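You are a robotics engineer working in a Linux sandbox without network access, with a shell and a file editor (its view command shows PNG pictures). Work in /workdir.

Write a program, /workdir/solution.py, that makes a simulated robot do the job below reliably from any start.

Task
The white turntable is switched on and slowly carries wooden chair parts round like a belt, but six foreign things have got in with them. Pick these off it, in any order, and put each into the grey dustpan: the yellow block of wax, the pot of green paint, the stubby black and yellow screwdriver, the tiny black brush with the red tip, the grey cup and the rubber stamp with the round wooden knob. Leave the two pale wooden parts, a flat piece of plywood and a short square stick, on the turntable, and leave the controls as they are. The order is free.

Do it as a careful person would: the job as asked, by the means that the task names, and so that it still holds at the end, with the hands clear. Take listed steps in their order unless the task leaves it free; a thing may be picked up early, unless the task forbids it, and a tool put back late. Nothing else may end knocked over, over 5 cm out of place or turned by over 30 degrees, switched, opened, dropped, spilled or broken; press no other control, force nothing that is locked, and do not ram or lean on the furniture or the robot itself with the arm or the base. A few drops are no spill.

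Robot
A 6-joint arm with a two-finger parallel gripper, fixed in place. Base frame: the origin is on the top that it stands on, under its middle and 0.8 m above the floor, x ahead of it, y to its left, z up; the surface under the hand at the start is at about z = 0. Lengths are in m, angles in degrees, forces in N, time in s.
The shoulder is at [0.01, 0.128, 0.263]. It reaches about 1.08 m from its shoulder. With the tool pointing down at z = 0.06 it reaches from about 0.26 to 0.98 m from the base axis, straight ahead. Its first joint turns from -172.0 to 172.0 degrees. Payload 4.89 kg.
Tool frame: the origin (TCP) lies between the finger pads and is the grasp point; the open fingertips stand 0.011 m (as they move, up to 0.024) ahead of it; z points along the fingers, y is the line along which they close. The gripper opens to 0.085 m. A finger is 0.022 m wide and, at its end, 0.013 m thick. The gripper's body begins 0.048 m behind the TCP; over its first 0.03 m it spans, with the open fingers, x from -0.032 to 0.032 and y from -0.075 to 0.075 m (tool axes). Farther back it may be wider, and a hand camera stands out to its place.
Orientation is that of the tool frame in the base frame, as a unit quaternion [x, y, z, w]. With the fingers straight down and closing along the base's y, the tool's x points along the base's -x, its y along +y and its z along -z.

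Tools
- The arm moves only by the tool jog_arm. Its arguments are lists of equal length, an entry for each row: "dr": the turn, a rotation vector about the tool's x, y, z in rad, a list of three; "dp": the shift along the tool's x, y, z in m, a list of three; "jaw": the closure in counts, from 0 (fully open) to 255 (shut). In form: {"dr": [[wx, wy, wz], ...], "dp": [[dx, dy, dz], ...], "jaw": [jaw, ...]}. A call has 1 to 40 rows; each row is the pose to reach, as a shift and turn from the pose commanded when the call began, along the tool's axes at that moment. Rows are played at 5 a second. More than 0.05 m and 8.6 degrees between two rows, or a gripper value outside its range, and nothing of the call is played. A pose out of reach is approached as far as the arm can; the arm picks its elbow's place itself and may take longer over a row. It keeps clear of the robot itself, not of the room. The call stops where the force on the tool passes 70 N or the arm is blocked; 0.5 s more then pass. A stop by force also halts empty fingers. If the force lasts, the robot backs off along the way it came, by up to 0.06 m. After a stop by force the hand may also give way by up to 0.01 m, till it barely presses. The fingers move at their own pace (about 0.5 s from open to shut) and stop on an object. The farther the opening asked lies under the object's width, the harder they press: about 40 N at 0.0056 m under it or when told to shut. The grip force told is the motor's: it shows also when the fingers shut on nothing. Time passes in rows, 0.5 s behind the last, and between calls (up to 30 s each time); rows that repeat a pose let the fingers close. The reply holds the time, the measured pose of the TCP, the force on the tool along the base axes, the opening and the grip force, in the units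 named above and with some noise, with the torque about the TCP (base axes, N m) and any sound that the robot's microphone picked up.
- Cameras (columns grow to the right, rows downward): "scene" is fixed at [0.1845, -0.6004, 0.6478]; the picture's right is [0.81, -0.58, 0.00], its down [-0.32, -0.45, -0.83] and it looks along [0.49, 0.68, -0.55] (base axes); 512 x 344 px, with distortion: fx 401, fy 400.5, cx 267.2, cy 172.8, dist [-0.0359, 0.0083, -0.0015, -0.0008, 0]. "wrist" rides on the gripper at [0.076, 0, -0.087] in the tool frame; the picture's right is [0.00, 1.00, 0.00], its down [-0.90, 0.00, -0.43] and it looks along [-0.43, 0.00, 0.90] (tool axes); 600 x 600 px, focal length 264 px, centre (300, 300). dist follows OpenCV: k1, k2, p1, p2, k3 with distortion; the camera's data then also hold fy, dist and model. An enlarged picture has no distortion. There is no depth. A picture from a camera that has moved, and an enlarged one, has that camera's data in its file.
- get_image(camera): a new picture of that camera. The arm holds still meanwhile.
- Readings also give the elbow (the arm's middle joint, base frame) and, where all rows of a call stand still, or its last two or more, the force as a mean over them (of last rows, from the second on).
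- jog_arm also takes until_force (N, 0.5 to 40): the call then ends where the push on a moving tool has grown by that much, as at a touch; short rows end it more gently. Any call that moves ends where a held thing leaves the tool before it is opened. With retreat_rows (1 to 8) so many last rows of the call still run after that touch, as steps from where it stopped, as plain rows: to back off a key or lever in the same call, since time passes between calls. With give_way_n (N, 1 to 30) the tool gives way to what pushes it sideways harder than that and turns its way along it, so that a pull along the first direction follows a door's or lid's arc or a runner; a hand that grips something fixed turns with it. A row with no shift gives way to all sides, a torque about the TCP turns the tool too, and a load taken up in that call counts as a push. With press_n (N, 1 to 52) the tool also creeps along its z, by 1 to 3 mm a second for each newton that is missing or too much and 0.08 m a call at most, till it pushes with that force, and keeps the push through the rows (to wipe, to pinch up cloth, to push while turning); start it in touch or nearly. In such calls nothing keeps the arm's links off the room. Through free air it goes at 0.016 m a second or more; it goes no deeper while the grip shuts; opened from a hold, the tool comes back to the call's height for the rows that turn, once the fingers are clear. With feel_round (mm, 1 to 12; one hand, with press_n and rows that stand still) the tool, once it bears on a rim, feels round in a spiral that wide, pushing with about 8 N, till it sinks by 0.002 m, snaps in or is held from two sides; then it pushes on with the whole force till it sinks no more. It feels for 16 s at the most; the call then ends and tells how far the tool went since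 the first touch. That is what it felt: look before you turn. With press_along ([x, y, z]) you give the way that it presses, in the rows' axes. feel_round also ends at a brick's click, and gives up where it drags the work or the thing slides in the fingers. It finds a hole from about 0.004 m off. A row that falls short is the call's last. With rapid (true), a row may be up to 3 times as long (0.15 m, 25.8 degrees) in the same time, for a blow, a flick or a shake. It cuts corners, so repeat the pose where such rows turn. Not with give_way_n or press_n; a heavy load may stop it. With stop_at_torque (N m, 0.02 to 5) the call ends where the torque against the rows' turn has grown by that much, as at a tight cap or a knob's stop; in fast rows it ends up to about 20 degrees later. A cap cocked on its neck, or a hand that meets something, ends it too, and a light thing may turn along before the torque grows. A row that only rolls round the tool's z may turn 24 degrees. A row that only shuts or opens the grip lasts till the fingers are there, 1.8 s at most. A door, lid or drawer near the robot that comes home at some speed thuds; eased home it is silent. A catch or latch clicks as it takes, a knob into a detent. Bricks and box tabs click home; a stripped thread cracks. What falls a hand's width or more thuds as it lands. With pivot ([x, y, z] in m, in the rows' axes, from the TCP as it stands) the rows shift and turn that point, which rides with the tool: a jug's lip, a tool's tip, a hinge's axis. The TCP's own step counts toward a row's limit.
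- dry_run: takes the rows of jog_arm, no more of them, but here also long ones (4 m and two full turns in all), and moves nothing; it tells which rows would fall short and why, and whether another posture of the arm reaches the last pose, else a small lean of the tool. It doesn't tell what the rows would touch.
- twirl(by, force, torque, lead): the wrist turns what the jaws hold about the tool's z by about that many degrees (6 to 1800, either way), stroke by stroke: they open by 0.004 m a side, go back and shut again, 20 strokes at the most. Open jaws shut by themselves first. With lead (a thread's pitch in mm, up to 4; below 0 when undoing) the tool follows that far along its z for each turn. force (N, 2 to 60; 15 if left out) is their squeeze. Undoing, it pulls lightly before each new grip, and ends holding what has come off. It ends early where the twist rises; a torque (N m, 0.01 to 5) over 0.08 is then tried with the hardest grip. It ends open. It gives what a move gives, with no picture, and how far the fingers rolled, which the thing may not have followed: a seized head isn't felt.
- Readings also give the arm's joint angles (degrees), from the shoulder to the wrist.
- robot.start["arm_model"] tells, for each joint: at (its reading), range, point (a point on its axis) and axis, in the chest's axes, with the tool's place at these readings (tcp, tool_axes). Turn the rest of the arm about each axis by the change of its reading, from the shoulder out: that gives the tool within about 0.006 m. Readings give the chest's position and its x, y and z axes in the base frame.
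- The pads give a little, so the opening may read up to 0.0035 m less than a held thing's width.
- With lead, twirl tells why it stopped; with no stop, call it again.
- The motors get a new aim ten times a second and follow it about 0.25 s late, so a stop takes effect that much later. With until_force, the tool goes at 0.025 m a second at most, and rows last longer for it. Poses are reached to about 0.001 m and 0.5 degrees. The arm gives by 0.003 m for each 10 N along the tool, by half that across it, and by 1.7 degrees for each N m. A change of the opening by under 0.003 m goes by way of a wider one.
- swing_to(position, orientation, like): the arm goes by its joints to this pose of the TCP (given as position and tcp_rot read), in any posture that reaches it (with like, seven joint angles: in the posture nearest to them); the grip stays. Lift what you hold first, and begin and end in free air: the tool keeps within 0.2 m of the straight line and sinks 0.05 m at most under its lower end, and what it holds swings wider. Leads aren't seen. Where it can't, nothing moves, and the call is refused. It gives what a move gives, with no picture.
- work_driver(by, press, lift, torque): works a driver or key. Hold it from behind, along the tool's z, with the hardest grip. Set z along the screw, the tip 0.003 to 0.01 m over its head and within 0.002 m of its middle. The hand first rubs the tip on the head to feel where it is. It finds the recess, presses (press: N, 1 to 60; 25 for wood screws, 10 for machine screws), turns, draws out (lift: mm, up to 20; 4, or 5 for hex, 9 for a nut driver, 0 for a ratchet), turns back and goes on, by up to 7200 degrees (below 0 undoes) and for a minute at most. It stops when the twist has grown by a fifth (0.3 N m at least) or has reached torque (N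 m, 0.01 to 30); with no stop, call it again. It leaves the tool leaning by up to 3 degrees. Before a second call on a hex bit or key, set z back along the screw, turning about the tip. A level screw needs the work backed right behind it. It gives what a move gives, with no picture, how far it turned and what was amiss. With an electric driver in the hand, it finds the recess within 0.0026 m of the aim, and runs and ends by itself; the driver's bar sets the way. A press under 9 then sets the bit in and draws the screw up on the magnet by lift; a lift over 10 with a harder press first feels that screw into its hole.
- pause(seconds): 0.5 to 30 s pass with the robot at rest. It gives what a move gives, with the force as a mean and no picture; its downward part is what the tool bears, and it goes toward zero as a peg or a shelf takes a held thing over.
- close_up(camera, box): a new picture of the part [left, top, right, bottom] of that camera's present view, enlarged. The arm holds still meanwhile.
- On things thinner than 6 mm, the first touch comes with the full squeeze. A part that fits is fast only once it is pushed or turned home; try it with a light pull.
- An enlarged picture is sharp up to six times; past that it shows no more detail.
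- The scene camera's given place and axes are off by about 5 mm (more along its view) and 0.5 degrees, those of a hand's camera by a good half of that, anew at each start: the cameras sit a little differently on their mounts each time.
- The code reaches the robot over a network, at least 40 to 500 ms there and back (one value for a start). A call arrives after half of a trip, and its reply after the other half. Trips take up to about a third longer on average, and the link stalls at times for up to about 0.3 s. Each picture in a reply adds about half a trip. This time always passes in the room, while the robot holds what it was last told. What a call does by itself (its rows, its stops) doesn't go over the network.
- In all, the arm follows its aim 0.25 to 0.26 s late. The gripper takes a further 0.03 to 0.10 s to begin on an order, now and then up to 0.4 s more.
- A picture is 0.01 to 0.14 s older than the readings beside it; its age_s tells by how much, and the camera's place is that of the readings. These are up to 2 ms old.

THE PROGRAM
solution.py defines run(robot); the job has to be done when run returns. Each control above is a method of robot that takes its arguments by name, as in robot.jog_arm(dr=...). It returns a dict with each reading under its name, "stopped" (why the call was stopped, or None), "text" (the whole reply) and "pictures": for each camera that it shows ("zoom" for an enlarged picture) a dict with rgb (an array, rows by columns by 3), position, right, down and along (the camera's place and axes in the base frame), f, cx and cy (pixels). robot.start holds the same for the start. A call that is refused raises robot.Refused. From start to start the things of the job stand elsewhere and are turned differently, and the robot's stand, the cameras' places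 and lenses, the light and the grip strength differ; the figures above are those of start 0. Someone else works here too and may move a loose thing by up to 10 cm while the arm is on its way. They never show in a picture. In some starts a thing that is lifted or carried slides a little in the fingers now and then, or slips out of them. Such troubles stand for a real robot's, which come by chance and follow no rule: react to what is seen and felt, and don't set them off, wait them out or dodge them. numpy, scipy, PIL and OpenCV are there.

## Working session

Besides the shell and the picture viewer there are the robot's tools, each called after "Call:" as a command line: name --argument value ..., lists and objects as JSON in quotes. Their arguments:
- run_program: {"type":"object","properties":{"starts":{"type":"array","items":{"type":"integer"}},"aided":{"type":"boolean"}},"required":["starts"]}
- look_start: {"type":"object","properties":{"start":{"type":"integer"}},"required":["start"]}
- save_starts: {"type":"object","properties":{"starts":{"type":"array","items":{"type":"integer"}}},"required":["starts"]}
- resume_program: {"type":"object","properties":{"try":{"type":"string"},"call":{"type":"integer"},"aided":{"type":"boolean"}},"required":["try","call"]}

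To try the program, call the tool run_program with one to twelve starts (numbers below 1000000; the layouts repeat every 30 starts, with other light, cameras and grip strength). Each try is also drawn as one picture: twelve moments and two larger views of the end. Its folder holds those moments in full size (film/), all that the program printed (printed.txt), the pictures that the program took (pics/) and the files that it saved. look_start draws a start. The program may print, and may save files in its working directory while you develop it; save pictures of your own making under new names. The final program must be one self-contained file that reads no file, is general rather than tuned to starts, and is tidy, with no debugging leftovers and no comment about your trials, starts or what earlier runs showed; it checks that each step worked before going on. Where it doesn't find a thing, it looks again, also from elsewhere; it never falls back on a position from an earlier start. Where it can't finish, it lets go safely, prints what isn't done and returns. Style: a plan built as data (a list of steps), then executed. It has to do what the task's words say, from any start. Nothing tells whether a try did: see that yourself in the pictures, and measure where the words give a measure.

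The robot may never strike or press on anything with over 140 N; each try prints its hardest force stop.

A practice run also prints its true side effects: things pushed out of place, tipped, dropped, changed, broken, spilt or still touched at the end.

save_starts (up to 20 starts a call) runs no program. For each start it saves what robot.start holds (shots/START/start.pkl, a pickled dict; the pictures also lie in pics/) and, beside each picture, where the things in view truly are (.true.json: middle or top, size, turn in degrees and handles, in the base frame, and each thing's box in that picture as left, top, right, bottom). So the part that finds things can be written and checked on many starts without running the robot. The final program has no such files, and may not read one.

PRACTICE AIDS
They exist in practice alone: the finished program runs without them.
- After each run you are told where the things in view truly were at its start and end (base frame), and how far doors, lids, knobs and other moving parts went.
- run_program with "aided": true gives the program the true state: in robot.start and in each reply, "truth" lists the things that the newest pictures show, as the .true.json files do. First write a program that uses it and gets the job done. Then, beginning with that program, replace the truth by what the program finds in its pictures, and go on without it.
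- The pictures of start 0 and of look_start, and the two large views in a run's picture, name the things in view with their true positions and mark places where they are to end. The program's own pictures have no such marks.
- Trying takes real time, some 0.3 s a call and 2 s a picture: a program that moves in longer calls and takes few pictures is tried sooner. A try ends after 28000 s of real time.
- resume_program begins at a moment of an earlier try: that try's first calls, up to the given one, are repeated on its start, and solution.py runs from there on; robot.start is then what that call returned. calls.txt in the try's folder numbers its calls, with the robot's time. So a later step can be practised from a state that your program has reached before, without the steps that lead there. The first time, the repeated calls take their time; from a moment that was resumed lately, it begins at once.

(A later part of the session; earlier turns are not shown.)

Call:
run_program --starts '[310,311,312,313,314,315,316,317,318,319]'

```text
start 310: the program ran to its end; ended at 254 s after 102 calls; force stops 0; side effects: none; picture: runs/032_start310/film.png
truly, at the start (base frame, m): beeswax block middle [0.744, -0.054, 0.091], turned -152.0 degrees; dustpan middle [0.492, -0.043, 0.041], turned -38.0 degrees; pot of green paint middle [0.82, -0.102, 0.103], turned -152.0 degrees; stubby screwdriver middle [0.906, -0.081, 0.096], turned 36.0 degrees; stubby brush middle [0.915, 0.016, 0.082], turned -37.0 degrees; paint mixing cup middle [0.827, 0.078, 0.103], turned -152.0 degrees; rubber stamp middle [0.747, 0.036, 0.119], turned -152.0 degrees
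truly, at the end (base frame, m): beeswax block middle [0.585, -0.052, 0.024], turned 158.0 degrees; dustpan middle [0.494, -0.044, 0.041], turned -37.0 degrees; pot of green paint middle [0.462, -0.107, 0.036], turned 164.0 degrees; stubby screwdriver middle [0.506, -0.151, 0.03], turned 173.0 degrees; stubby brush middle [0.563, -0.105, 0.016], turned -67.0 degrees; paint mixing cup middle [0.509, -0.047, 0.035], turned 180.0 degrees; rubber stamp middle [0.558, 0.017, 0.052], turned 145.0 degrees; lid of the green paint middle [0.462, -0.107, 0.057], turned 164.0 degrees; teach arm upper link middle [0.463, 0.262, 0.127], turned to -0.0 degrees (shut 0.0, open 60.0); teach arm fore link middle [0.475, 0.238, 0.09], turned to 0.0 degrees (shut 0.0, open 100.0); plywood offcut middle [0.813, -0.018, 0.085], turned -152.0 degrees; turntable plate middle [0.823, -0.012, 0.072], turned to -16.8 degrees (shut 0.0, open 90.0); red wrist wire middle [0.457, 0.236, 0.048]; spare chair leg middle [0.854, -0.015, 0.085], turned -152.0 degrees; teach arm hand middle [0.46, 0.246, 0.038], turned to 0.0 degrees (shut 0.0, open 110.0); teach arm swivel middle [0.463, 0.297, 0.085], turned to -0.0 degrees (shut 0.0, open -45.0)
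truly, parts that move: turntable plate turns from 0 (shut) to 90 (open) degrees: -17.2 at the start, -17.3 to -16.5 on the way, -16.8 at the end; teach arm upper link turns from 0 (shut) to 60 (open) degrees: -0 at the start, -0 to -0 on the way, -0 at the end; teach arm fore link turns from 0 (shut) to 100 (open) degrees: 0 at the start, 0 to 0 on the way, 0 at the end; teach arm hand turns from 0 (shut) to 110 (open) degrees: 0 at the start, 0 to 0 on the way, 0 at the end; teach arm swivel turns from 0 (shut) to -45 (open) degrees: -0 at the start, -0 to -0 on the way, -0 at the end; turntable knob turns from -135 (shut) to 135 (open) degrees: 25 at the start, 25 to 25 on the way, 25 at the end; yellow play button slides from 0 (shut) to 1 (open) mm: -0 at the start, -0 to -0 on the way, -0 at the end

start 311: the program ran to its end; ended at 276 s after 102 calls; force stops 0; side effects: none; picture: runs/032_start311/film.png
truly, at the start (base frame, m): beeswax block middle [0.779, -0.089, 0.091], turned -152.0 degrees; dustpan middle [0.533, -0.159, 0.041], turned 51.0 degrees; pot of green paint middle [0.855, -0.137, 0.103], turned -152.0 degrees; stubby screwdriver middle [0.935, -0.095, 0.096], turned -152.0 degrees; stubby brush middle [0.938, -0.005, 0.082], turned -152.0 degrees; paint mixing cup middle [0.862, 0.043, 0.103], turned -152.0 degrees; rubber stamp middle [0.782, 0.001, 0.119], turned -152.0 degrees; teach arm upper link middle [0.498, 0.227, 0.127], turned to -0.0 degrees (shut 0.0, open 60.0); teach arm fore link middle [0.51, 0.203, 0.09], turned to 0.0 degrees (shut 0.0, open 100.0); teach arm swivel middle [0.498, 0.262, 0.085], turned to -0.0 degrees (shut 0.0, open -45.0); yellow signal wire middle [0.55, 0.255, 0.068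]; teach arm hand middle [0.495, 0.21, 0.038], turned to 0.0 degrees (shut 0.0, open 110.0); grey signal wire middle [0.555, 0.254, 0.064]; green signal wire middle [0.548, 0.262, 0.063]; sleeved lead middle [0.535, 0.28, 0.053]; lid of the red paint middle [0.272, 0.265, 0.045], turned -135.0 degrees
truly, at the end (base frame, m): beeswax block middle [0.624, -0.122, 0.024], turned -130.0 degrees; dustpan middle [0.533, -0.159, 0.041], turned 51.0 degrees; pot of green paint middle [0.492, -0.108, 0.036], turned -157.0 degrees; stubby screwdriver middle [0.517, -0.052, 0.03], turned -158.0 degrees; stubby brush middle [0.583, -0.084, 0.016], turned -129.0 degrees; paint mixing cup middle [0.55, -0.151, 0.035], turned -174.0 degrees; rubber stamp middle [0.601, -0.198, 0.052], turned -156.0 degrees; lid of the green paint middle [0.492, -0.108, 0.057], turned -157.0 degrees; teach arm upper link middle [0.498, 0.227, 0.127], turned to -0.0 degrees (shut 0.0, open 60.0); teach arm fore link middle [0.51, 0.203, 0.09], turned to 0.0 degrees (shut 0.0, open 100.0); plywood offcut middle [0.848, -0.053, 0.085], turned -152.0 degrees; turntable plate middle [0.859, -0.047, 0.072], turned to -17.2 degrees (shut 0.0, open 90.0); red wrist wire middle [0.492, 0.201, 0.048]; spare chair leg middle [0.889, -0.051, 0.085], turned -152.0 degrees; teach arm hand middle [0.495, 0.21, 0.038], turned to 0.0 degrees (shut 0.0, open 110.0); teach arm swivel middle [0.498, 0.262, 0.085], turned to -0.0 degrees (shut 0.0, open -45.0)
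truly, parts that move: teach arm upper link turns from 0 (shut) to 60 (open) degrees: -0 at the start, -0 to -0 on the way, -0 at the end; teach arm fore link turns from 0 (shut) to 100 (open) degrees: 0 at the start, 0 to 0 on the way, 0 at the end; teach arm swivel turns from 0 (shut) to -45 (open) degrees: -0 at the start, -0 to -0 on the way, -0 at the end; teach arm hand turns from 0 (shut) to 110 (open) degrees: 0 at the start, 0 to 0 on the way, 0 at the end; turntable plate turns from 0 (shut) to 90 (open) degrees: -17.2 at the start, -17.6 to -17 on the way, -17.2 at the end; turntable knob turns from -135 (shut) to 135 (open) degrees: 25 at the start, 25 to 25 on the way, 25 at the end; yellow play button slides from 0 (shut) to 1 (open) mm: -0 at the start, -0 to -0 on the way, -0 at the end

start 312: the program ran to its end; ended at 263 s after 102 calls; force stops 0; side effects: none; picture: runs/032_start312/film.png
truly, at the start (base frame, m): beeswax block middle [0.744, -0.054, 0.091], turned -152.0 degrees; dustpan middle [0.563, -0.022, 0.041], turned 76.0 degrees; pot of green paint middle [0.82, -0.102, 0.103], turned -152.0 degrees; stubby screwdriver middle [0.899, -0.06, 0.096], turned -152.0 degrees; stubby brush middle [0.919, 0.015, 0.082], turned 168.0 degrees; paint mixing cup middle [0.813, 0.086, 0.103], turned 105.0 degrees; rubber stamp middle [0.747, 0.036, 0.119], turned -152.0 degrees
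truly, at the end (base frame, m): beeswax block middle [0.605, 0.058, 0.024], turned -119.0 degrees; dustpan middle [0.565, -0.02, 0.041], turned 76.0 degrees; pot of green paint middle [0.496, 0.01, 0.036], turned -162.0 degrees; stubby screwdriver middle [0.512, 0.077, 0.03], turned -153.0 degrees; stubby brush middle [0.665, 0.062, 0.016], turned 136.0 degrees; paint mixing cup middle [0.57, -0.003, 0.035], turned 99.0 degrees; rubber stamp middle [0.636, -0.024, 0.052], turned -130.0 degrees; lid of the green paint middle [0.496, 0.01, 0.057], turned -162.0 degrees; grey elbow wire middle [0.467, 0.247, 0.146]; red elbow wire middle [0.466, 0.251, 0.147]; green elbow wire middle [0.465, 0.252, 0.142]; teach arm upper link middle [0.463, 0.262, 0.127], turned to -0.0 degrees (shut 0.0, open 60.0); teach arm fore link middle [0.475, 0.238, 0.09], turned to 0.0 degrees (shut 0.0, open 100.0); red wrist wire middle [0.457, 0.236, 0.048]; plywood offcut middle [0.813, -0.018, 0.085], turned -152.0 degrees; yellow signal wire middle [0.514, 0.291, 0.068]
truly, parts that move: turntable plate turns from 0 (shut) to 90 (open) degrees: -17.2 at the start, -17.3 to -17.1 on the way, -17.2 at the end; teach arm upper link turns from 0 (shut) to 60 (open) degrees: -0 at the start, -0 to -0 on the way, -0 at the end; teach arm fore link turns from 0 (shut) to 100 (open) degrees: 0 at the start, 0 to 0 on the way, 0 at the end; turntable knob turns from -135 (shut) to 135 (open) degrees: 25 at the start, 25 to 25 on the way, 25 at the end; yellow play button slides from 0 (shut) to 1 (open) mm: -0 at the start, -0 to -0 on the way, -0 at the end; teach arm hand turns from 0 (shut) to 110 (open) degrees: 0 at the start, 0 to 0 on the way, 0 at the end; power switch turns from 0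 (shut) to 28 (open) degrees: 28 at the start, 28 to 28 on the way, 28 at the end; teach arm swivel turns from 0 (shut) to -45 (open) degrees: -0 at the start, -0 to -0 on the way, -0 at the end

start 313: the program ran to its end; ended at 251 s after 102 calls; force stops 0; side effects: none; picture: runs/032_start313/film.png
truly, at the start (base frame, m): beeswax block middle [0.488, -0.514, 0.091], turned 163.0 degrees; dustpan middle [0.342, -0.352, 0.041], turned -95.0 degrees; pot of green paint middle [0.508, -0.602, 0.103], turned 163.0 degrees; stubby screwdriver middle [0.593, -0.629, 0.096], turned 163.0 degrees; stubby brush middle [0.651, -0.586, 0.082], turned -142.0 degrees; paint mixing cup middle [0.64, -0.48, 0.103], turned 163.0 degrees; rubber stamp middle [0.554, -0.453, 0.119], turned 163.0 degrees
truly, at the end (base frame, m): beeswax block middle [0.366, -0.434, 0.024], turned -81.0 degrees; dustpan middle [0.338, -0.355, 0.041], turned -97.0 degrees; pot of green paint middle [0.263, -0.358, 0.036], turned 141.0 degrees; stubby screwdriver middle [0.262, -0.423, 0.029], turned 129.0 degrees; stubby brush middle [0.305, -0.418, 0.015], turned -95.0 degrees; paint mixing cup middle [0.34, -0.368, 0.035], turned 138.0 degrees; rubber stamp middle [0.42, -0.378, 0.052], turned 84.0 degrees; lid of the green paint middle [0.263, -0.358, 0.057], turned 141.0 degrees; plywood offcut middle [0.562, -0.537, 0.085], turned 163.0 degrees; turntable plate middle [0.574, -0.541, 0.072], turned to -17.3 degrees (shut 0.0, open 90.0); teach arm fore link middle [0.504, -0.117, 0.09], turned to 0.0 degrees (shut 0.0, open 100.0); teach arm upper link middle [0.513, -0.092, 0.127], turned to -0.0 degrees (shut 0.0, open 60.0); spare chair leg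 middle [0.592, -0.565, 0.085], turned 163.0 degrees; red wrist wire middle [0.49, -0.106, 0.048]; teach arm hand middle [0.499, -0.101, 0.038], turned to 0.0 degrees (shut 0.0, open 110.0)
truly, parts that move: turntable plate turns from 0 (shut) to 90 (open) degrees: -17.2 at the start, -17.3 to -17 on the way, -17.3 at the end; teach arm upper link turns from 0 (shut) to 60 (open) degrees: -0 at the start, -0 to -0 on the way, -0 at the end; teach arm fore link turns from 0 (shut) to 100 (open) degrees: 0 at the start, 0 to 0 on the way, 0 at the end; teach arm hand turns from 0 (shut) to 110 (open) degrees: 0 at the start, 0 to 0 on the way, 0 at the end; turntable knob turns from -135 (shut) to 135 (open) degrees: 25 at the start, 25 to 25 on the way, 25 at the end; yellow play button slides from 0 (shut) to 1 (open) mm: -0 at the start, -0 to -0 on the way, -0 at the end

start 314: the program ran to its end; ended at 318 s after 123 calls; force stops 0; side effects: none; picture: runs/032_start314/film.png
truly, at the start (base frame, m): beeswax block middle [0.779, -0.089, 0.091], turned -152.0 degrees; dustpan middle [0.548, -0.072, 0.041], turned 119.0 degrees; pot of green paint middle [0.855, -0.137, 0.103], turned -152.0 degrees; stubby screwdriver middle [0.935, -0.095, 0.096], turned -152.0 degrees; stubby brush middle [0.956, -0.018, 0.082], turned -13.0 degrees; paint mixing cup middle [0.848, 0.054, 0.103], turned -171.0 degrees; rubber stamp middle [0.754, -0.017, 0.119], turned -132.0 degrees; grey elbow wire middle [0.503, 0.212, 0.146]; red elbow wire middle [0.501, 0.216, 0.147]; green elbow wire middle [0.5, 0.217, 0.142]; teach arm upper link middle [0.498, 0.227, 0.127], turned to -0.0 degrees (shut 0.0, open 60.0); teach arm fore link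 middle [0.51, 0.203, 0.09], turned to 0.0 degrees (shut 0.0, open 100.0); red wrist wire middle [0.492, 0.201, 0.048]; teach arm hand middle [0.495, 0.21, 0.038], turned to 0.0 degrees (shut 0.0, open 110.0); teach arm swivel middle [0.498, 0.262, 0.085], turned to -0.0 degrees (shut 0.0, open -45.0); yellow signal wire middle [0.55, 0.255, 0.068]
truly, at the end (base frame, m): beeswax block middle [0.551, 0.024, 0.024], turned -61.0 degrees; dustpan middle [0.548, -0.071, 0.041], turned 119.0 degrees; pot of green paint middle [0.47, -0.098, 0.036], turned -165.0 degrees; stubby screwdriver middle [0.448, -0.038, 0.03], turned -106.0 degrees; stubby brush middle [0.497, 0.005, 0.016], turned -17.0 degrees; paint mixing cup middle [0.541, -0.061, 0.035], turned -160.0 degrees; rubber stamp middle [0.612, -0.019, 0.052], turned -90.0 degrees; lid of the green paint middle [0.471, -0.098, 0.057], turned -165.0 degrees; grey elbow wire middle [0.503, 0.212, 0.146]; red elbow wire middle [0.501, 0.216, 0.147]; green elbow wire middle [0.5, 0.217, 0.142]; teach arm upper link middle [0.498, 0.227, 0.127], turned to -0.0 degrees (shut 0.0, open 60.0); teach arm fore link middle [0.51, 0.203, 0.09], turned to 0.0 degrees (shut 0.0, open 100.0); red wrist wire middle [0.492, 0.201, 0.048]; teach arm hand middle [0.495, 0.21, 0.038], turned to 0.0 degrees (shut 0.0, open 110.0); teach arm swivel middle [0.498, 0.262, 0.085], turned to -0.0 degrees (shut 0.0, open -45.0)
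truly, parts that move: teach arm upper link turns from 0 (shut) to 60 (open) degrees: -0 at the start, -0 to -0 on the way, -0 at the end; teach arm fore link turns from 0 (shut) to 100 (open) degrees: 0 at the start, 0 to 0 on the way, 0 at the end; teach arm hand turns from 0 (shut) to 110 (open) degrees: 0 at the start, 0 to 0 on the way, 0 at the end; teach arm swivel turns from 0 (shut) to -45 (open) degrees: -0 at the start, -0 to -0 on the way, -0 at the end; turntable plate turns from 0 (shut) to 90 (open) degrees: -17.2 at the start, -17.3 to -16.9 on the way, -16.9 at the end; turntable knob turns from -135 (shut) to 135 (open) degrees: 25 at the start, 25 to 25 on the way, 25 at the end; yellow play button slides from 0 (shut) to 1 (open) mm: -0 at the start, -0 to -0 on the way, -0 at the end; power switch turns from 0 (shut) to 28 (open) degrees: 28 at the start, 28 to 28 on the way, 28 at the end
pick: the hand met something on its way down to the screwdriver
pick: the wax slipped out of the fingers

start 315: the program ran to its end; ended at 256 s after 102 calls; force stops 0; side effects: none; picture: runs/032_start315/film.png
truly, at the start (base frame, m): beeswax block middle [0.744, -0.054, 0.091], turned -152.0 degrees; dustpan middle [0.488, -0.025, 0.041], turned 141.0 degrees; pot of green paint middle [0.82, -0.102, 0.103], turned -152.0 degrees; stubby screwdriver middle [0.899, -0.06, 0.096], turned -152.0 degrees; stubby brush middle [0.898, 0.046, 0.082], turned 59.0 degrees; paint mixing cup middle [0.827, 0.078, 0.103], turned -152.0 degrees; rubber stamp middle [0.747, 0.036, 0.119], turned -152.0 degrees
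truly, at the end (base frame, m): beeswax block middle [0.449, 0.062, 0.024], turned 141.0 degrees; dustpan middle [0.488, -0.024, 0.041], turned 140.0 degrees; pot of green paint middle [0.433, -0.072, 0.036], turned -172.0 degrees; stubby screwdriver middle [0.383, -0.031, 0.03], turned -86.0 degrees; stubby brush middle [0.419, 0.014, 0.016], turned 170.0 degrees; paint mixing cup middle [0.481, -0.014, 0.035], turned 161.0 degrees; rubber stamp middle [0.529, 0.047, 0.052], turned 171.0 degrees; lid of the green paint middle [0.433, -0.072, 0.057], turned -172.0 degrees; grey elbow wire middle [0.467, 0.247, 0.146]; red elbow wire middle [0.466, 0.251, 0.147]; green elbow wire middle [0.465, 0.252, 0.142]; teach arm upper link middle [0.463, 0.262, 0.127], turned to -0.0 degrees (shut 0.0, open 60.0); teach arm fore link middle [0.475, 0.238, 0.09], turned to 0.0 degrees (shut 0.0, open 100.0); teach arm hand middle [0.46, 0.246, 0.038], turned to 0.0 degrees (shut 0.0, open 110.0); teach arm swivel middle [0.463, 0.297, 0.085], turned to -0.0 degrees (shut 0.0, open -45.0); yellow signal wire middle [0.514, 0.291, 0.068]
truly, parts that move: turntable plate turns from 0 (shut) to 90 (open) degrees: -17.2 at the start, -17.3 to -16.7 on the way, -17.2 at the end; teach arm upper link turns from 0 (shut) to 60 (open) degrees: -0 at the start, -0 to -0 on the way, -0 at the end; teach arm fore link turns from 0 (shut) to 100 (open) degrees: 0 at the start, 0 to 0 on the way, 0 at the end; teach arm hand turns from 0 (shut) to 110 (open) degrees: 0 at the start, 0 to 0 on the way, 0 at the end; teach arm swivel turns from 0 (shut) to -45 (open) degrees: -0 at the start, -0 to -0 on the way, -0 at the end; turntable knob turns from -135 (shut) to 135 (open) degrees: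 25 at the start, 25 to 25 on the way, 25 at the end; yellow play button slides from 0 (shut) to 1 (open) mm: -0 at the start, -0 to -0 on the way, -0 at the end

start 316: the program ran to its end; ended at 253 s after 102 calls; force stops 0; side effects: none; picture: runs/032_start316/film.png
truly, at the start (base frame, m): beeswax block middle [0.779, -0.089, 0.091], turned -152.0 degrees; dustpan middle [0.548, -0.121, 0.041], turned 176.0 degrees; pot of green paint middle [0.855, -0.137, 0.103], turned -152.0 degrees; stubby screwdriver middle [0.935, -0.095, 0.096], turned -152.0 degrees; stubby brush middle [0.945, 0.01, 0.082], turned -66.0 degrees; paint mixing cup middle [0.872, 0.034, 0.103], turned 107.0 degrees; rubber stamp middle [0.752, -0.025, 0.119], turned -66.0 degrees; grey elbow wire middle [0.503, 0.212, 0.146]; red elbow wire middle [0.501, 0.216, 0.147]; green elbow wire middle [0.5, 0.217, 0.142]; teach arm upper link middle [0.498, 0.227, 0.127], turned to -0.0 degrees (shut 0.0, open 60.0); teach arm fore link middle [0.51, 0.203, 0.09], turned to 0.0 degrees (shut 0.0, open 100.0); teach arm swivel middle [0.498, 0.262, 0.085], turned to -0.0 degrees (shut 0.0, open -45.0); yellow signal wire middle [0.55, 0.255, 0.068]; grey signal wire middle [0.555, 0.254, 0.064]; teach arm hand middle [0.495, 0.21, 0.038], turned to 0.0 degrees (shut 0.0, open 110.0)
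truly, at the end (base frame, m): beeswax block middle [0.469, -0.055, 0.024], turned 177.0 degrees; dustpan middle [0.55, -0.122, 0.041], turned 176.0 degrees; pot of green paint middle [0.533, -0.195, 0.036], turned -154.0 degrees; stubby screwdriver middle [0.463, -0.185, 0.03], turned -62.0 degrees; stubby brush middle [0.46, -0.112, 0.016], turned -138.0 degrees; paint mixing cup middle [0.539, -0.113, 0.035], turned 73.0 degrees; rubber stamp middle [0.544, -0.037, 0.052], turned -3.0 degrees; lid of the green paint middle [0.534, -0.195, 0.057], turned -154.0 degrees; teach arm upper link middle [0.498, 0.227, 0.127], turned to -0.0 degrees (shut 0.0, open 60.0); teach arm fore link middle [0.51, 0.203, 0.09], turned to 0.0 degrees (shut 0.0, open 100.0); red wrist wire middle [0.492, 0.201, 0.048]; teach arm hand middle [0.495, 0.21, 0.038], turned to 0.0 degrees (shut 0.0, open 110.0); teach arm swivel middle [0.498, 0.262, 0.085], turned to -0.0 degrees (shut 0.0, open -45.0)
truly, parts that move: teach arm upper link turns from 0 (shut) to 60 (open) degrees: -0 at the start, -0 to -0 on the way, -0 at the end; teach arm fore link turns from 0 (shut) to 100 (open) degrees: 0 at the start, 0 to 0 on the way, 0 at the end; teach arm swivel turns from 0 (shut) to -45 (open) degrees: -0 at the start, -0 to -0 on the way, -0 at the end; teach arm hand turns from 0 (shut) to 110 (open) degrees: 0 at the start, 0 to 0 on the way, 0 at the end; turntable plate turns from 0 (shut) to 90 (open) degrees: -17.2 at the start, -17.3 to -16.7 on the way, -17 at the end; turntable knob turns from -135 (shut) to 135 (open) degrees: 25 at the start, 25 to 25 on the way, 25 at the end

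start 317: the program ran to its end; ended at 320 s after 127 calls; force stops 0; side effects: none; picture: runs/032_start317/film.png
truly, at the start (base frame, m): beeswax block middle [0.779, -0.089, 0.091], turned -152.0 degrees; dustpan middle [0.547, -0.045, 0.041], turned 1.0 degrees; pot of green paint middle [0.855, -0.137, 0.103], turned -152.0 degrees; stubby screwdriver middle [0.935, -0.095, 0.096], turned -152.0 degrees; stubby brush middle [0.938, -0.005, 0.082], turned -152.0 degrees; paint mixing cup middle [0.862, 0.043, 0.103], turned -152.0 degrees; rubber stamp middle [0.78, 0.014, 0.119], turned 158.0 degrees
truly, at the end (base frame, m): beeswax block middle [0.633, -0.107, 0.024], turned -179.0 degrees; dustpan middle [0.547, -0.045, 0.041], turned 1.0 degrees; pot of green paint middle [0.561, 0.025, 0.036], turned -132.0 degrees; stubby screwdriver middle [0.618, 0.042, 0.029], turned 145.0 degrees; stubby brush middle [0.637, -0.035, 0.016], turned -179.0 degrees; paint mixing cup middle [0.558, -0.053, 0.035], turned -166.0 degrees; rubber stamp middle [0.56, -0.134, 0.052], turned -179.0 degrees; lid of the green paint middle [0.561, 0.025, 0.057], turned -132.0 degrees; grey elbow wire middle [0.503, 0.212, 0.146]; red elbow wire middle [0.501, 0.216, 0.147]; green elbow wire middle [0.5, 0.217, 0.142]; teach arm upper link middle [0.498, 0.227, 0.127], turned to -0.0 degrees (shut 0.0, open 60.0); teach arm fore link middle [0.51, 0.203, 0.09], turned to 0.0 degrees (shut 0.0, open 100.0); plywood offcut middle [0.841, -0.017, 0.085], turned -151.0 degrees; red wrist wire middle [0.492, 0.201, 0.048]; turntable plate middle [0.859, -0.047, 0.072], turned to -17.0 degrees (shut 0.0, open 90.0)
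truly, parts that move: turntable plate turns from 0 (shut) to 90 (open) degrees: -17.2 at the start, -17.3 to -16.8 on the way, -17 at the end; teach arm upper link turns from 0 (shut) to 60 (open) degrees: -0 at the start, -0 to -0 on the way, -0 at the end; teach arm fore link turns from 0 (shut) to 100 (open) degrees: 0 at the start, 0 to 0 on the way, 0 at the end; teach arm swivel turns from 0 (shut) to -45 (open) degrees: -0 at the start, -0 to -0 on the way, -0 at the end; teach arm hand turns from 0 (shut) to 110 (open) degrees: 0 at the start, 0 to 0 on the way, 0 at the end; turntable knob turns from -135 (shut) to 135 (open) degrees: 25 at the start, 25 to 25 on the way, 25 at the end; yellow play button slides from 0 (shut) to 1 (open) mm: -0 at the start, -0 to -0 on the way, -0 at the end; power switch turns from 0 (shut) to 28 (open) degrees: 28 at the start, 28 to 28 on the way, 28 at the end
put: the arm did not get where it was sent (stopped in row 11: the held thing left the tool; the commanded pose is now the measured one)
pick: the screwdriver slipped out of the fingers

start 318: the program ran to its end; ended at 296 s after 115 calls; force stops 0; side effects: none; picture: runs/032_start318/film.png
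truly, at the start (base frame, m): beeswax block middle [0.814, -0.125, 0.091], turned -152.0 degrees; dustpan middle [0.48, -0.1, 0.041], turned -36.0 degrees; pot of green paint middle [0.891, -0.173, 0.103], turned -152.0 degrees; stubby screwdriver middle [0.97, -0.131, 0.096], turned -152.0 degrees; stubby brush middle [0.974, -0.041, 0.082], turned -152.0 degrees; paint mixing cup middle [0.897, 0.007, 0.103], turned -152.0 degrees; rubber stamp middle [0.818, -0.035, 0.119], turned -152.0 degrees; teach arm upper link middle [0.533, 0.192, 0.127], turned to -0.0 degrees (shut 0.0, open 60.0); teach arm swivel middle [0.534, 0.226, 0.085], turned to -0.0 degrees (shut 0.0, open -45.0); teach arm fore link middle [0.545, 0.167, 0.09], turned to 0.0 degrees (shut 0.0, open 100.0); yellow signal wire middle [0.585, 0.22, 0.068]; green signal wire middle [0.584, 0.227, 0.063]; grey signal wire middle [0.59, 0.218, 0.064]; sleeved lead middle [0.571, 0.245, 0.053]; white potentiometer lead middle [0.56, 0.249, 0.045]; red potentiometer lead middle [0.572, 0.232, 0.037]
truly, at the end (base frame, m): beeswax block middle [0.575, -0.116, 0.024], turned 143.0 degrees; dustpan middle [0.479, -0.101, 0.041], turned -36.0 degrees; pot of green paint middle [0.446, -0.168, 0.036], turned -168.0 degrees; stubby screwdriver middle [0.488, -0.209, 0.029], turned 171.0 degrees; stubby brush middle [0.541, -0.169, 0.016], turned 159.0 degrees; paint mixing cup middle [0.493, -0.102, 0.035], turned -179.0 degrees; rubber stamp middle [0.54, -0.037, 0.052], turned 146.0 degrees; lid of the green paint middle [0.446, -0.168, 0.057], turned -168.0 degrees; teach arm upper link middle [0.533, 0.192, 0.127], turned to -0.0 degrees (shut 0.0, open 60.0); teach arm fore link middle [0.545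, 0.167, 0.09], turned to 0.0 degrees (shut 0.0, open 100.0); red wrist wire middle [0.527, 0.165, 0.048]; teach arm hand middle [0.53, 0.175, 0.038], turned to 0.0 degrees (shut 0.0, open 110.0); teach arm swivel middle [0.534, 0.226, 0.085], turned to -0.0 degrees (shut 0.0, open -45.0); yellow signal wire middle [0.585, 0.22, 0.068]; grey signal wire middle [0.59, 0.218, 0.064]
truly, parts that move: teach arm upper link turns from 0 (shut) to 60 (open) degrees: -0 at the start, -0 to -0 on the way, -0 at the end; teach arm swivel turns from 0 (shut) to -45 (open) degrees: -0 at the start, -0 to -0 on the way, -0 at the end; teach arm fore link turns from 0 (shut) to 100 (open) degrees: 0 at the start, 0 to 0 on the way, 0 at the end; turntable plate turns from 0 (shut) to 90 (open) degrees: -17.2 at the start, -17.3 to -16.9 on the way, -16.9 at the end; teach arm hand turns from 0 (shut) to 110 (open) degrees: 0 at the start, 0 to 0 on the way, 0 at the end; turntable knob turns from -135 (shut) to 135 (open) degrees: 25 at the start, 25 to 25 on the way, 25 at the end; yellow play button slides from 0 (shut) to 1 (open) mm: -0 at the start, -0 to -0 on the way, -0 at the end
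put: the arm did not get where it was sent (stopped in row 13: the held thing left the tool; the commanded pose is now the measured one)

start 319: the program ran to its end; ended at 268 s after 102 calls; force stops 0; side effects: none; picture: runs/032_start319/film.png
truly, at the start (base frame, m): beeswax block middle [0.744, -0.054, 0.091], turned -152.0 degrees; dustpan middle [0.513, -0.016, 0.041], turned -8.0 degrees; pot of green paint middle [0.82, -0.102, 0.103], turned -152.0 degrees; stubby screwdriver middle [0.907, -0.078, 0.096], turned -142.0 degrees; stubby brush middle [0.919, 0.033, 0.082], turned 90.0 degrees; paint mixing cup middle [0.827, 0.078, 0.103], turned -152.0 degrees; rubber stamp middle [0.757, 0.067, 0.119], turned -53.0 degrees; teach arm upper link middle [0.463, 0.262, 0.127], turned to -0.0 degrees (shut 0.0, open 60.0); teach arm fore link middle [0.475, 0.238, 0.09], turned to 0.0 degrees (shut 0.0, open 100.0); teach arm swivel middle [0.463, 0.297, 0.085], turned to -0.0 degrees (shut 0.0, open -45.0); yellow signal wire middle [0.514, 0.291, 0.068]; grey signal wire middle [0.52, 0.289, 0.064]; green signal wire middle [0.513, 0.297, 0.063]; teach arm hand middle [0.46, 0.246, 0.038], turned to 0.0 degrees (shut 0.0, open 110.0); sleeved lead middle [0.5, 0.315, 0.053]; black potentiometer lead middle [0.505, 0.304, 0.035]
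truly, at the end (base frame, m): beeswax block middle [0.603, 0.012, 0.024], turned 172.0 degrees; dustpan middle [0.513, -0.016, 0.041], turned -8.0 degrees; pot of green paint middle [0.517, -0.09, 0.036], turned -130.0 degrees; stubby screwdriver middle [0.582, -0.089, 0.03], turned 129.0 degrees; stubby brush middle [0.602, -0.044, 0.016], turned 127.0 degrees; paint mixing cup middle [0.527, -0.016, 0.035], turned -150.0 degrees; rubber stamp middle [0.536, 0.062, 0.052], turned -41.0 degrees; lid of the green paint middle [0.517, -0.09, 0.057], turned -130.0 degrees; grey elbow wire middle [0.467, 0.247, 0.146]; red elbow wire middle [0.466, 0.251, 0.147]; green elbow wire middle [0.465, 0.252, 0.142]; teach arm upper link middle [0.463, 0.262, 0.127], turned to -0.0 degrees (shut 0.0, open 60.0); teach arm fore link middle [0.475, 0.238, 0.09], turned to 0.0 degrees (shut 0.0, open 100.0); plywood offcut middle [0.813, -0.018, 0.085], turned -152.0 degrees; turntable plate middle [0.823, -0.012, 0.072], turned to -17.3 degrees (shut 0.0, open 90.0); red wrist wire middle [0.457, 0.236, 0.048]
truly, parts that move: teach arm upper link turns from 0 (shut) to 60 (open) degrees: -0 at the start, -0 to -0 on the way, -0 at the end; teach arm fore link turns from 0 (shut) to 100 (open) degrees: 0 at the start, 0 to 0 on the way, 0 at the end; teach arm swivel turns from 0 (shut) to -45 (open) degrees: -0 at the start, -0 to -0 on the way, -0 at the end; teach arm hand turns from 0 (shut) to 110 (open) degrees: 0 at the start, 0 to 0 on the way, 0 at the end; turntable plate turns from 0 (shut) to 90 (open) degrees: -17.2 at the start, -17.3 to -17 on the way, -17.3 at the end; turntable knob turns from -135 (shut) to 135 (open) degrees: 25 at the start, 25 to 25 on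 the way, 25 at the end; yellow play button slides from 0 (shut) to 1 (open) mm: -0 at the start, -0 to -0 on the way, -0 at the end; power switch turns from 0 (shut) to 28 (open) degrees: 28 at the start, 28 to 28 on the way, 28 at the end
```

```bash
cd /workdir && python3 - <<'E'
import numpy as np
R={310:((.494,-.044,-37),[(.585,-.052),(.462,-.107),(.506,-.151),(.563,-.105),(.509,-.047),(.558,.017)]),
311:((.533,-.159,51),[(.624,-.122),(.492,-.108),(.517,-.052),(.583,-.084),(.55,-.151),(.601,-.198)]),
312:((.565,-.02,76),[(.605,.058),(.496,.01),(.512,.077),(.665,.062),(.57,-.003),(.636,-.024)]),
313:((.338,-.355,-97),[(.366,-.434),(.263,-.358),(.262,-.423),(.305,-.418),(.34,-.368),(.42,-.378)]),
314:((.548,-.071,119),[(.551,.024),(.47,-.098),(.448,-.038),(.497,.005),(.541,-.061),(.612,-.019)]),
315:((.488,-.024,140),[(.449,.062),(.433,-.072),(.383,-.031),(.419,.014),(.481,-.014),(.529,.047)]),
316:((.55,-.122,176),[(.469,-.055),(.533,-.195),(.463,-.185),(.46,-.112),(.539,-.113),(.544,-.037)]),
317:((.547,-.045,1),[(.633,-.107),(.561,.025),(.618,.042),(.637,-.035),(.558,-.053),(.56,-.134)]),
318:((.479,-.101,-36),[(.575,-.116),(.446,-.168),(.488,-.209),(.541,-.169),(.493,-.102),(.54,-.037)]),
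319:((.513,-.016,-8),[(.603,.012),(.517,-.09),(.582,-.089),(.602,-.044),(.527,-.016),(.536,.062)])}
for s,((x,y,a),P) in R.items():
    a=np.radians(a); q=(np.array(P)-(x,y))@np.array([[np.cos(a),-np.sin(a)],[np.sin(a),np.cos(a)]])*1000
    print(s,'x',q[:,0].min().round(),q[:,0].max().round(),'(floor -43..127)  |y|',np.abs(q[:,1]).max().round(),'(119)')
import cv2,glob
ims=[]
for s in R:
    w=sorted(glob.glob(f'runs/032_start{s}/pics/*_wrist.png'))
    for f in (w[-2],w[-1]):
        im=cv2.resize(cv2.imread(f)[20:440,90:510],(360,360),interpolation=cv2.INTER_AREA); cv2.putText(im,str(s),(4,20),0,0.7,(0,0,255),2); ims.append(im)
cv2.imwrite('dev/a.png',np.vstack([np.hstack(ims[i:i+4]) for i in range(0,20,4)]))
ims=[]
for s,rng in ((314,range(12,20)),(317,range(1,17))):
    w=sorted(glob.glob(f'runs/032_start{s}/pics/*_wrist.png'))
    for k in rng:
        im=cv2.resize(cv2.imread(w[k])[60:520,70:530],(300,300),interpolation=cv2.INTER_AREA); cv2.putText(im,f'{s} {w[k][-13:-10]}',(4,20),0,0.6,(0,0,255),2); ims.append(im)
cv2.imwrite('dev/b.png',np.vstack([np.hstack(ims[i:i+6]) for i in range(0,24,6)]))
E
```

```text
310 x 12.0 92.0 (floor -43..127)  |y| 87.0 (119)
311 x 12.0 90.0 (floor -43..127)  |y| 80.0 (119)
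312 x 12.0 104.0 (floor -43..127)  |y| 77.0 (119)
313 x 12.0 77.0 (floor -43..127)  |y| 84.0 (119)
314 x 12.0 91.0 (floor -43..127)  |y| 81.0 (119)
315 x 11.0 85.0 (floor -43..127)  |y| 81.0 (119)
316 x 12.0 90.0 (floor -43..127)  |y| 84.0 (119)
317 x 11.0 90.0 (floor -43..127)  |y| 89.0 (119)
318 x 12.0 90.0 (floor -43..127)  |y| 88.0 (119)
319 x 12.0 92.0 (floor -43..127)  |y| 80.0 (119)
```

View /workdir/dev/a.png

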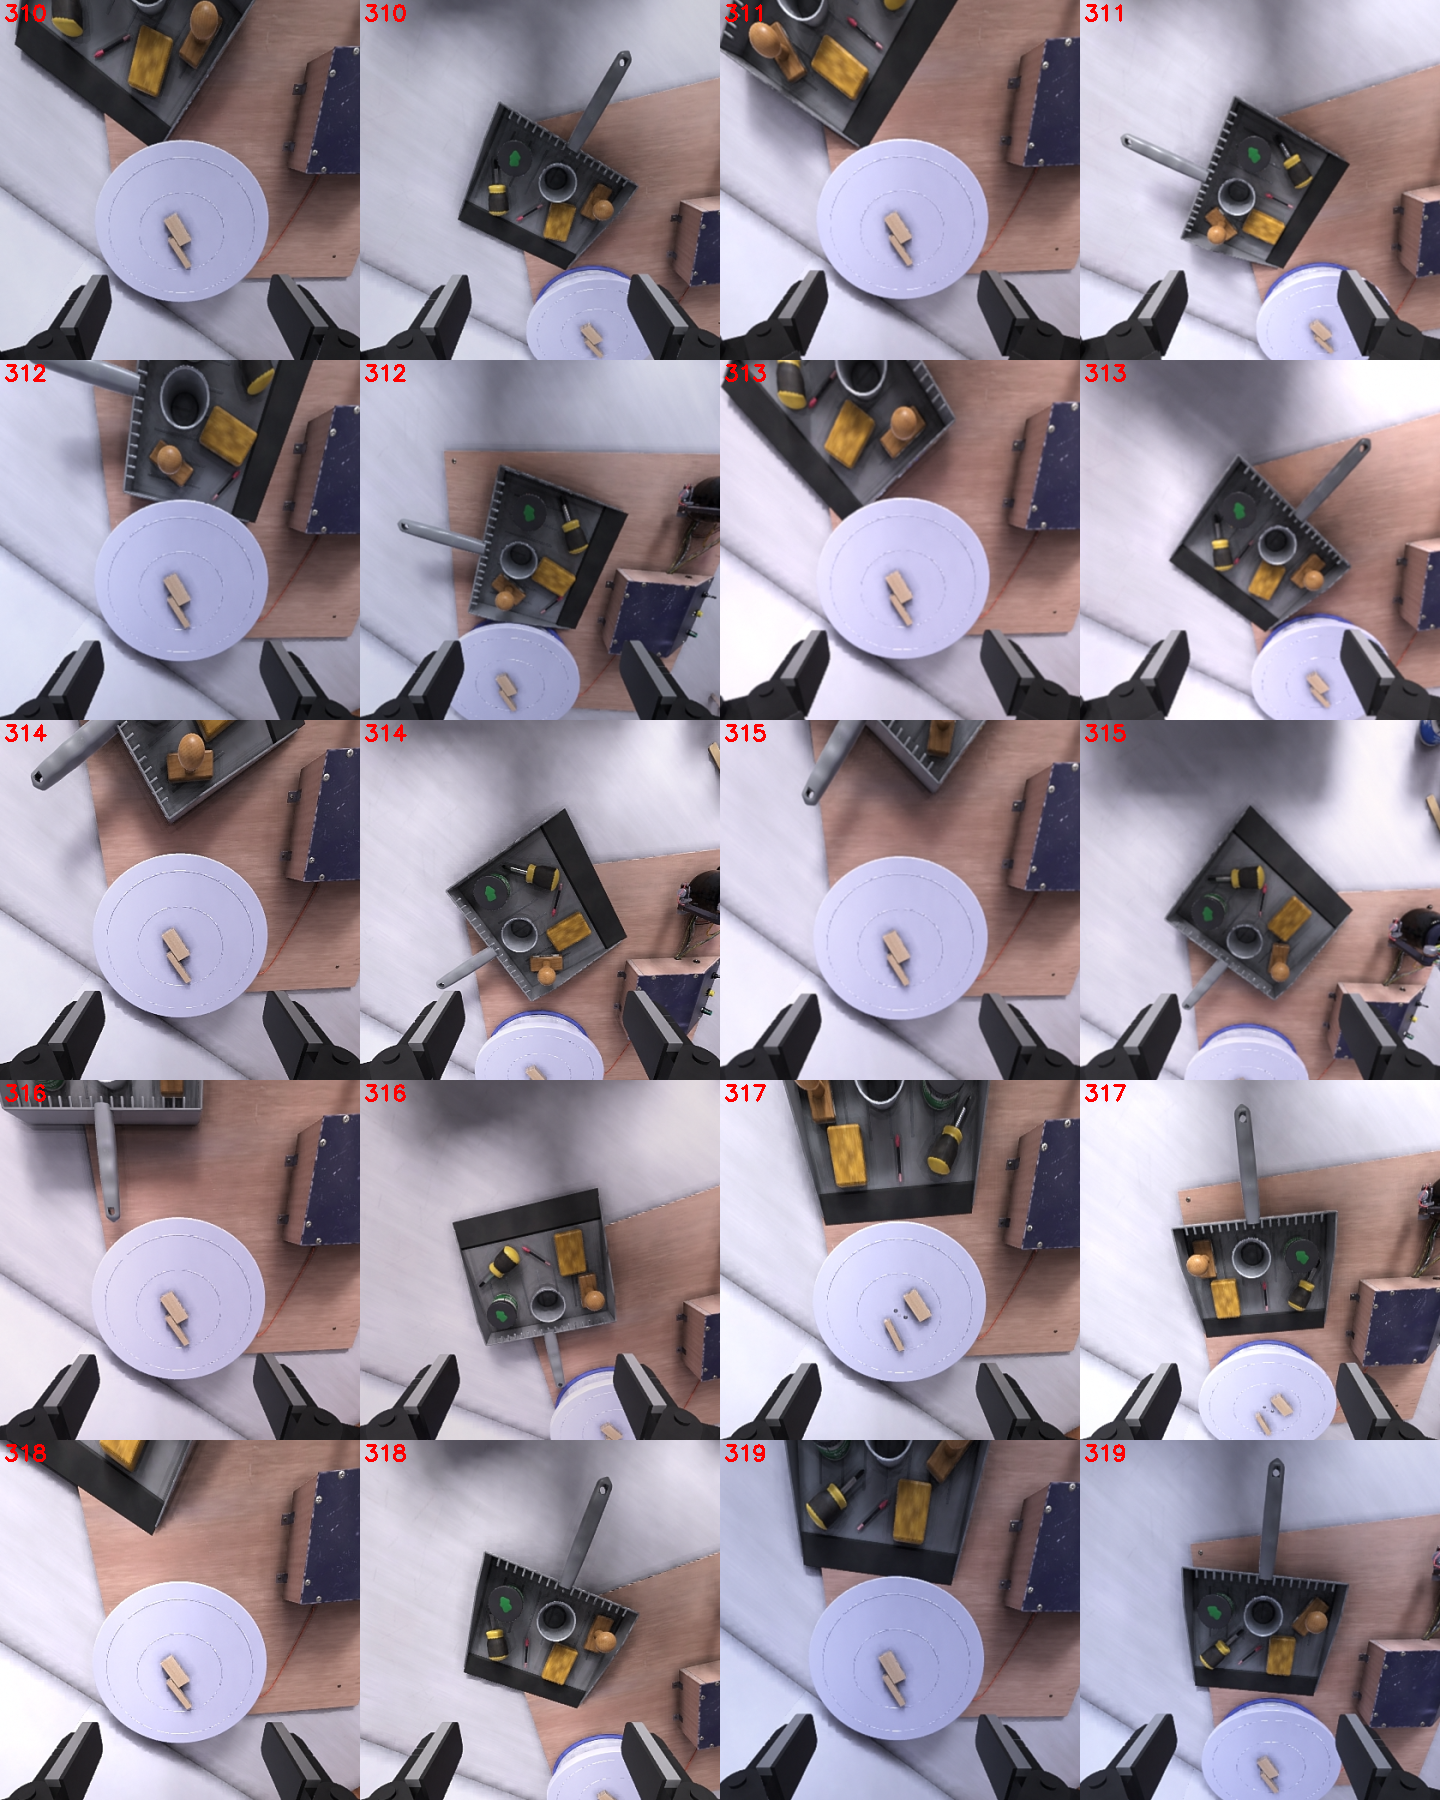

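View /workdir/dev/b.png

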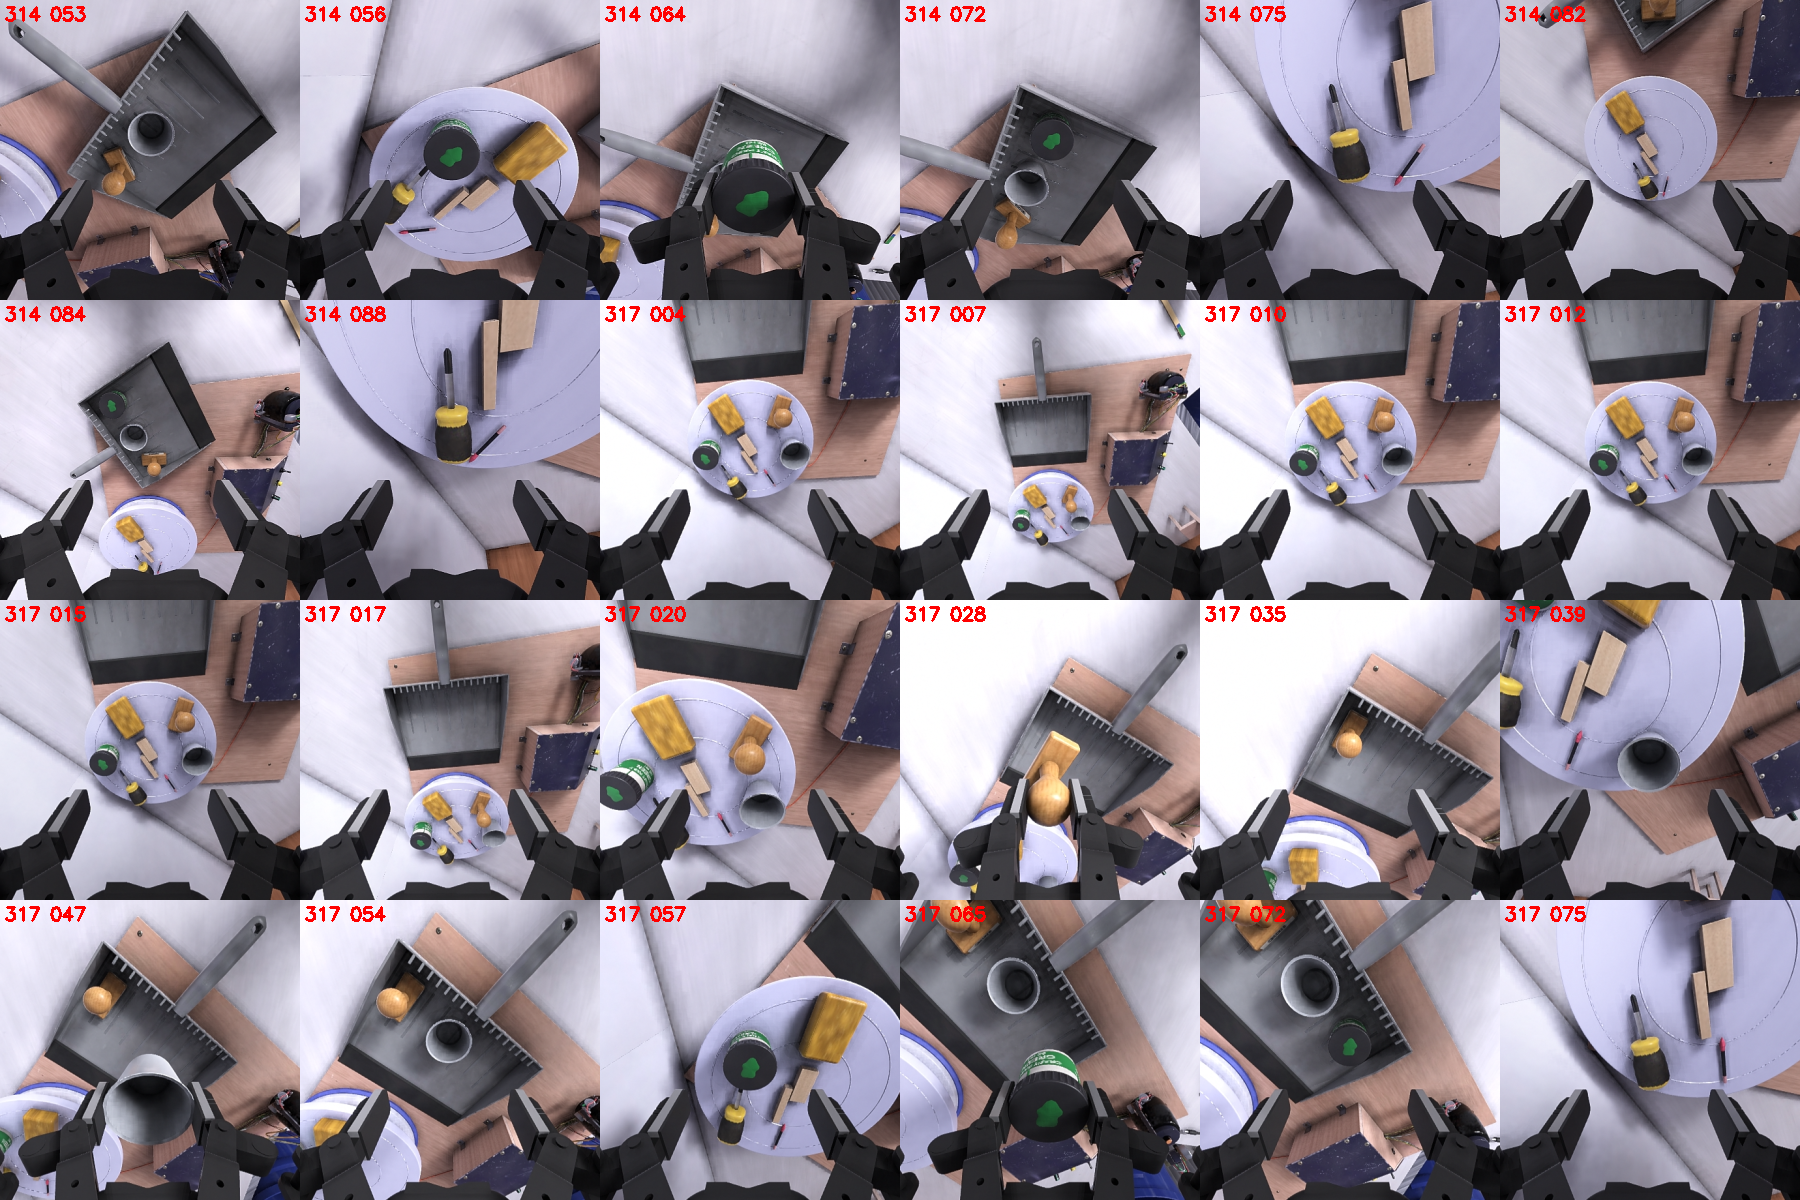

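```bash
cd /workdir && md5sum solution.py && wc -l solution.py && python3 -c "import ast;ast.parse(open('solution.py').read());print('parses')" && grep -nE "open\(|np\.load|imread|pickle|truth|imwrite" solution.py; ls runs | tail -12; ls runs/032_start317 runs/032_start317/pics | head -120; cat runs/032_start317/printed.txt
```

```text
5bb43d9c9c3bab256ccb4ba03138a8e5  solution.py
1262 solution.py
parses
031_start308
031_start309
032_start310
032_start311
032_start312
032_start313
032_start314
032_start315
032_start316
032_start317
032_start318
032_start319
runs/032_start317:
calls.txt
film
film.png
pics
printed.txt
solution.py

runs/032_start317/pics:
000_scene.json
000_scene.png
000_wrist.json
000_wrist.png
001_scene.json
001_scene.png
004_wrist.json
004_wrist.png
007_wrist.json
007_wrist.png
010_wrist.json
010_wrist.png
012_wrist.json
012_wrist.png
015_wrist.json
015_wrist.png
017_wrist.json
017_wrist.png
020_wrist.json
020_wrist.png
028_wrist.json
028_wrist.png
035_wrist.json
035_wrist.png
039_wrist.json
039_wrist.png
047_wrist.json
047_wrist.png
054_wrist.json
054_wrist.png
057_wrist.json
057_wrist.png
065_wrist.json
065_wrist.png
072_wrist.json
072_wrist.png
075_wrist.json
075_wrist.png
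085_wrist.json
085_wrist.png
087_wrist.json
087_wrist.png
090_wrist.json
090_wrist.png
098_wrist.json
098_wrist.png
100_wrist.json
100_wrist.png
103_wrist.json
103_wrist.png
110_wrist.json
110_wrist.png
117_wrist.json
117_wrist.png
119_wrist.json
119_wrist.png
126_wrist.json
126_wrist.png
133_wrist.json
133_wrist.png
135_wrist.json
135_wrist.png
138_wrist.json
138_wrist.png
146_wrist.json
146_wrist.png
152_wrist.json
152_wrist.png
155_wrist.json
155_wrist.png
157_wrist.json
157_wrist.png
put: the arm did not get where it was sent (stopped in row 11: the held thing left the tool; the commanded pose is now the measured one)
pick: the screwdriver slipped out of the fingers
```

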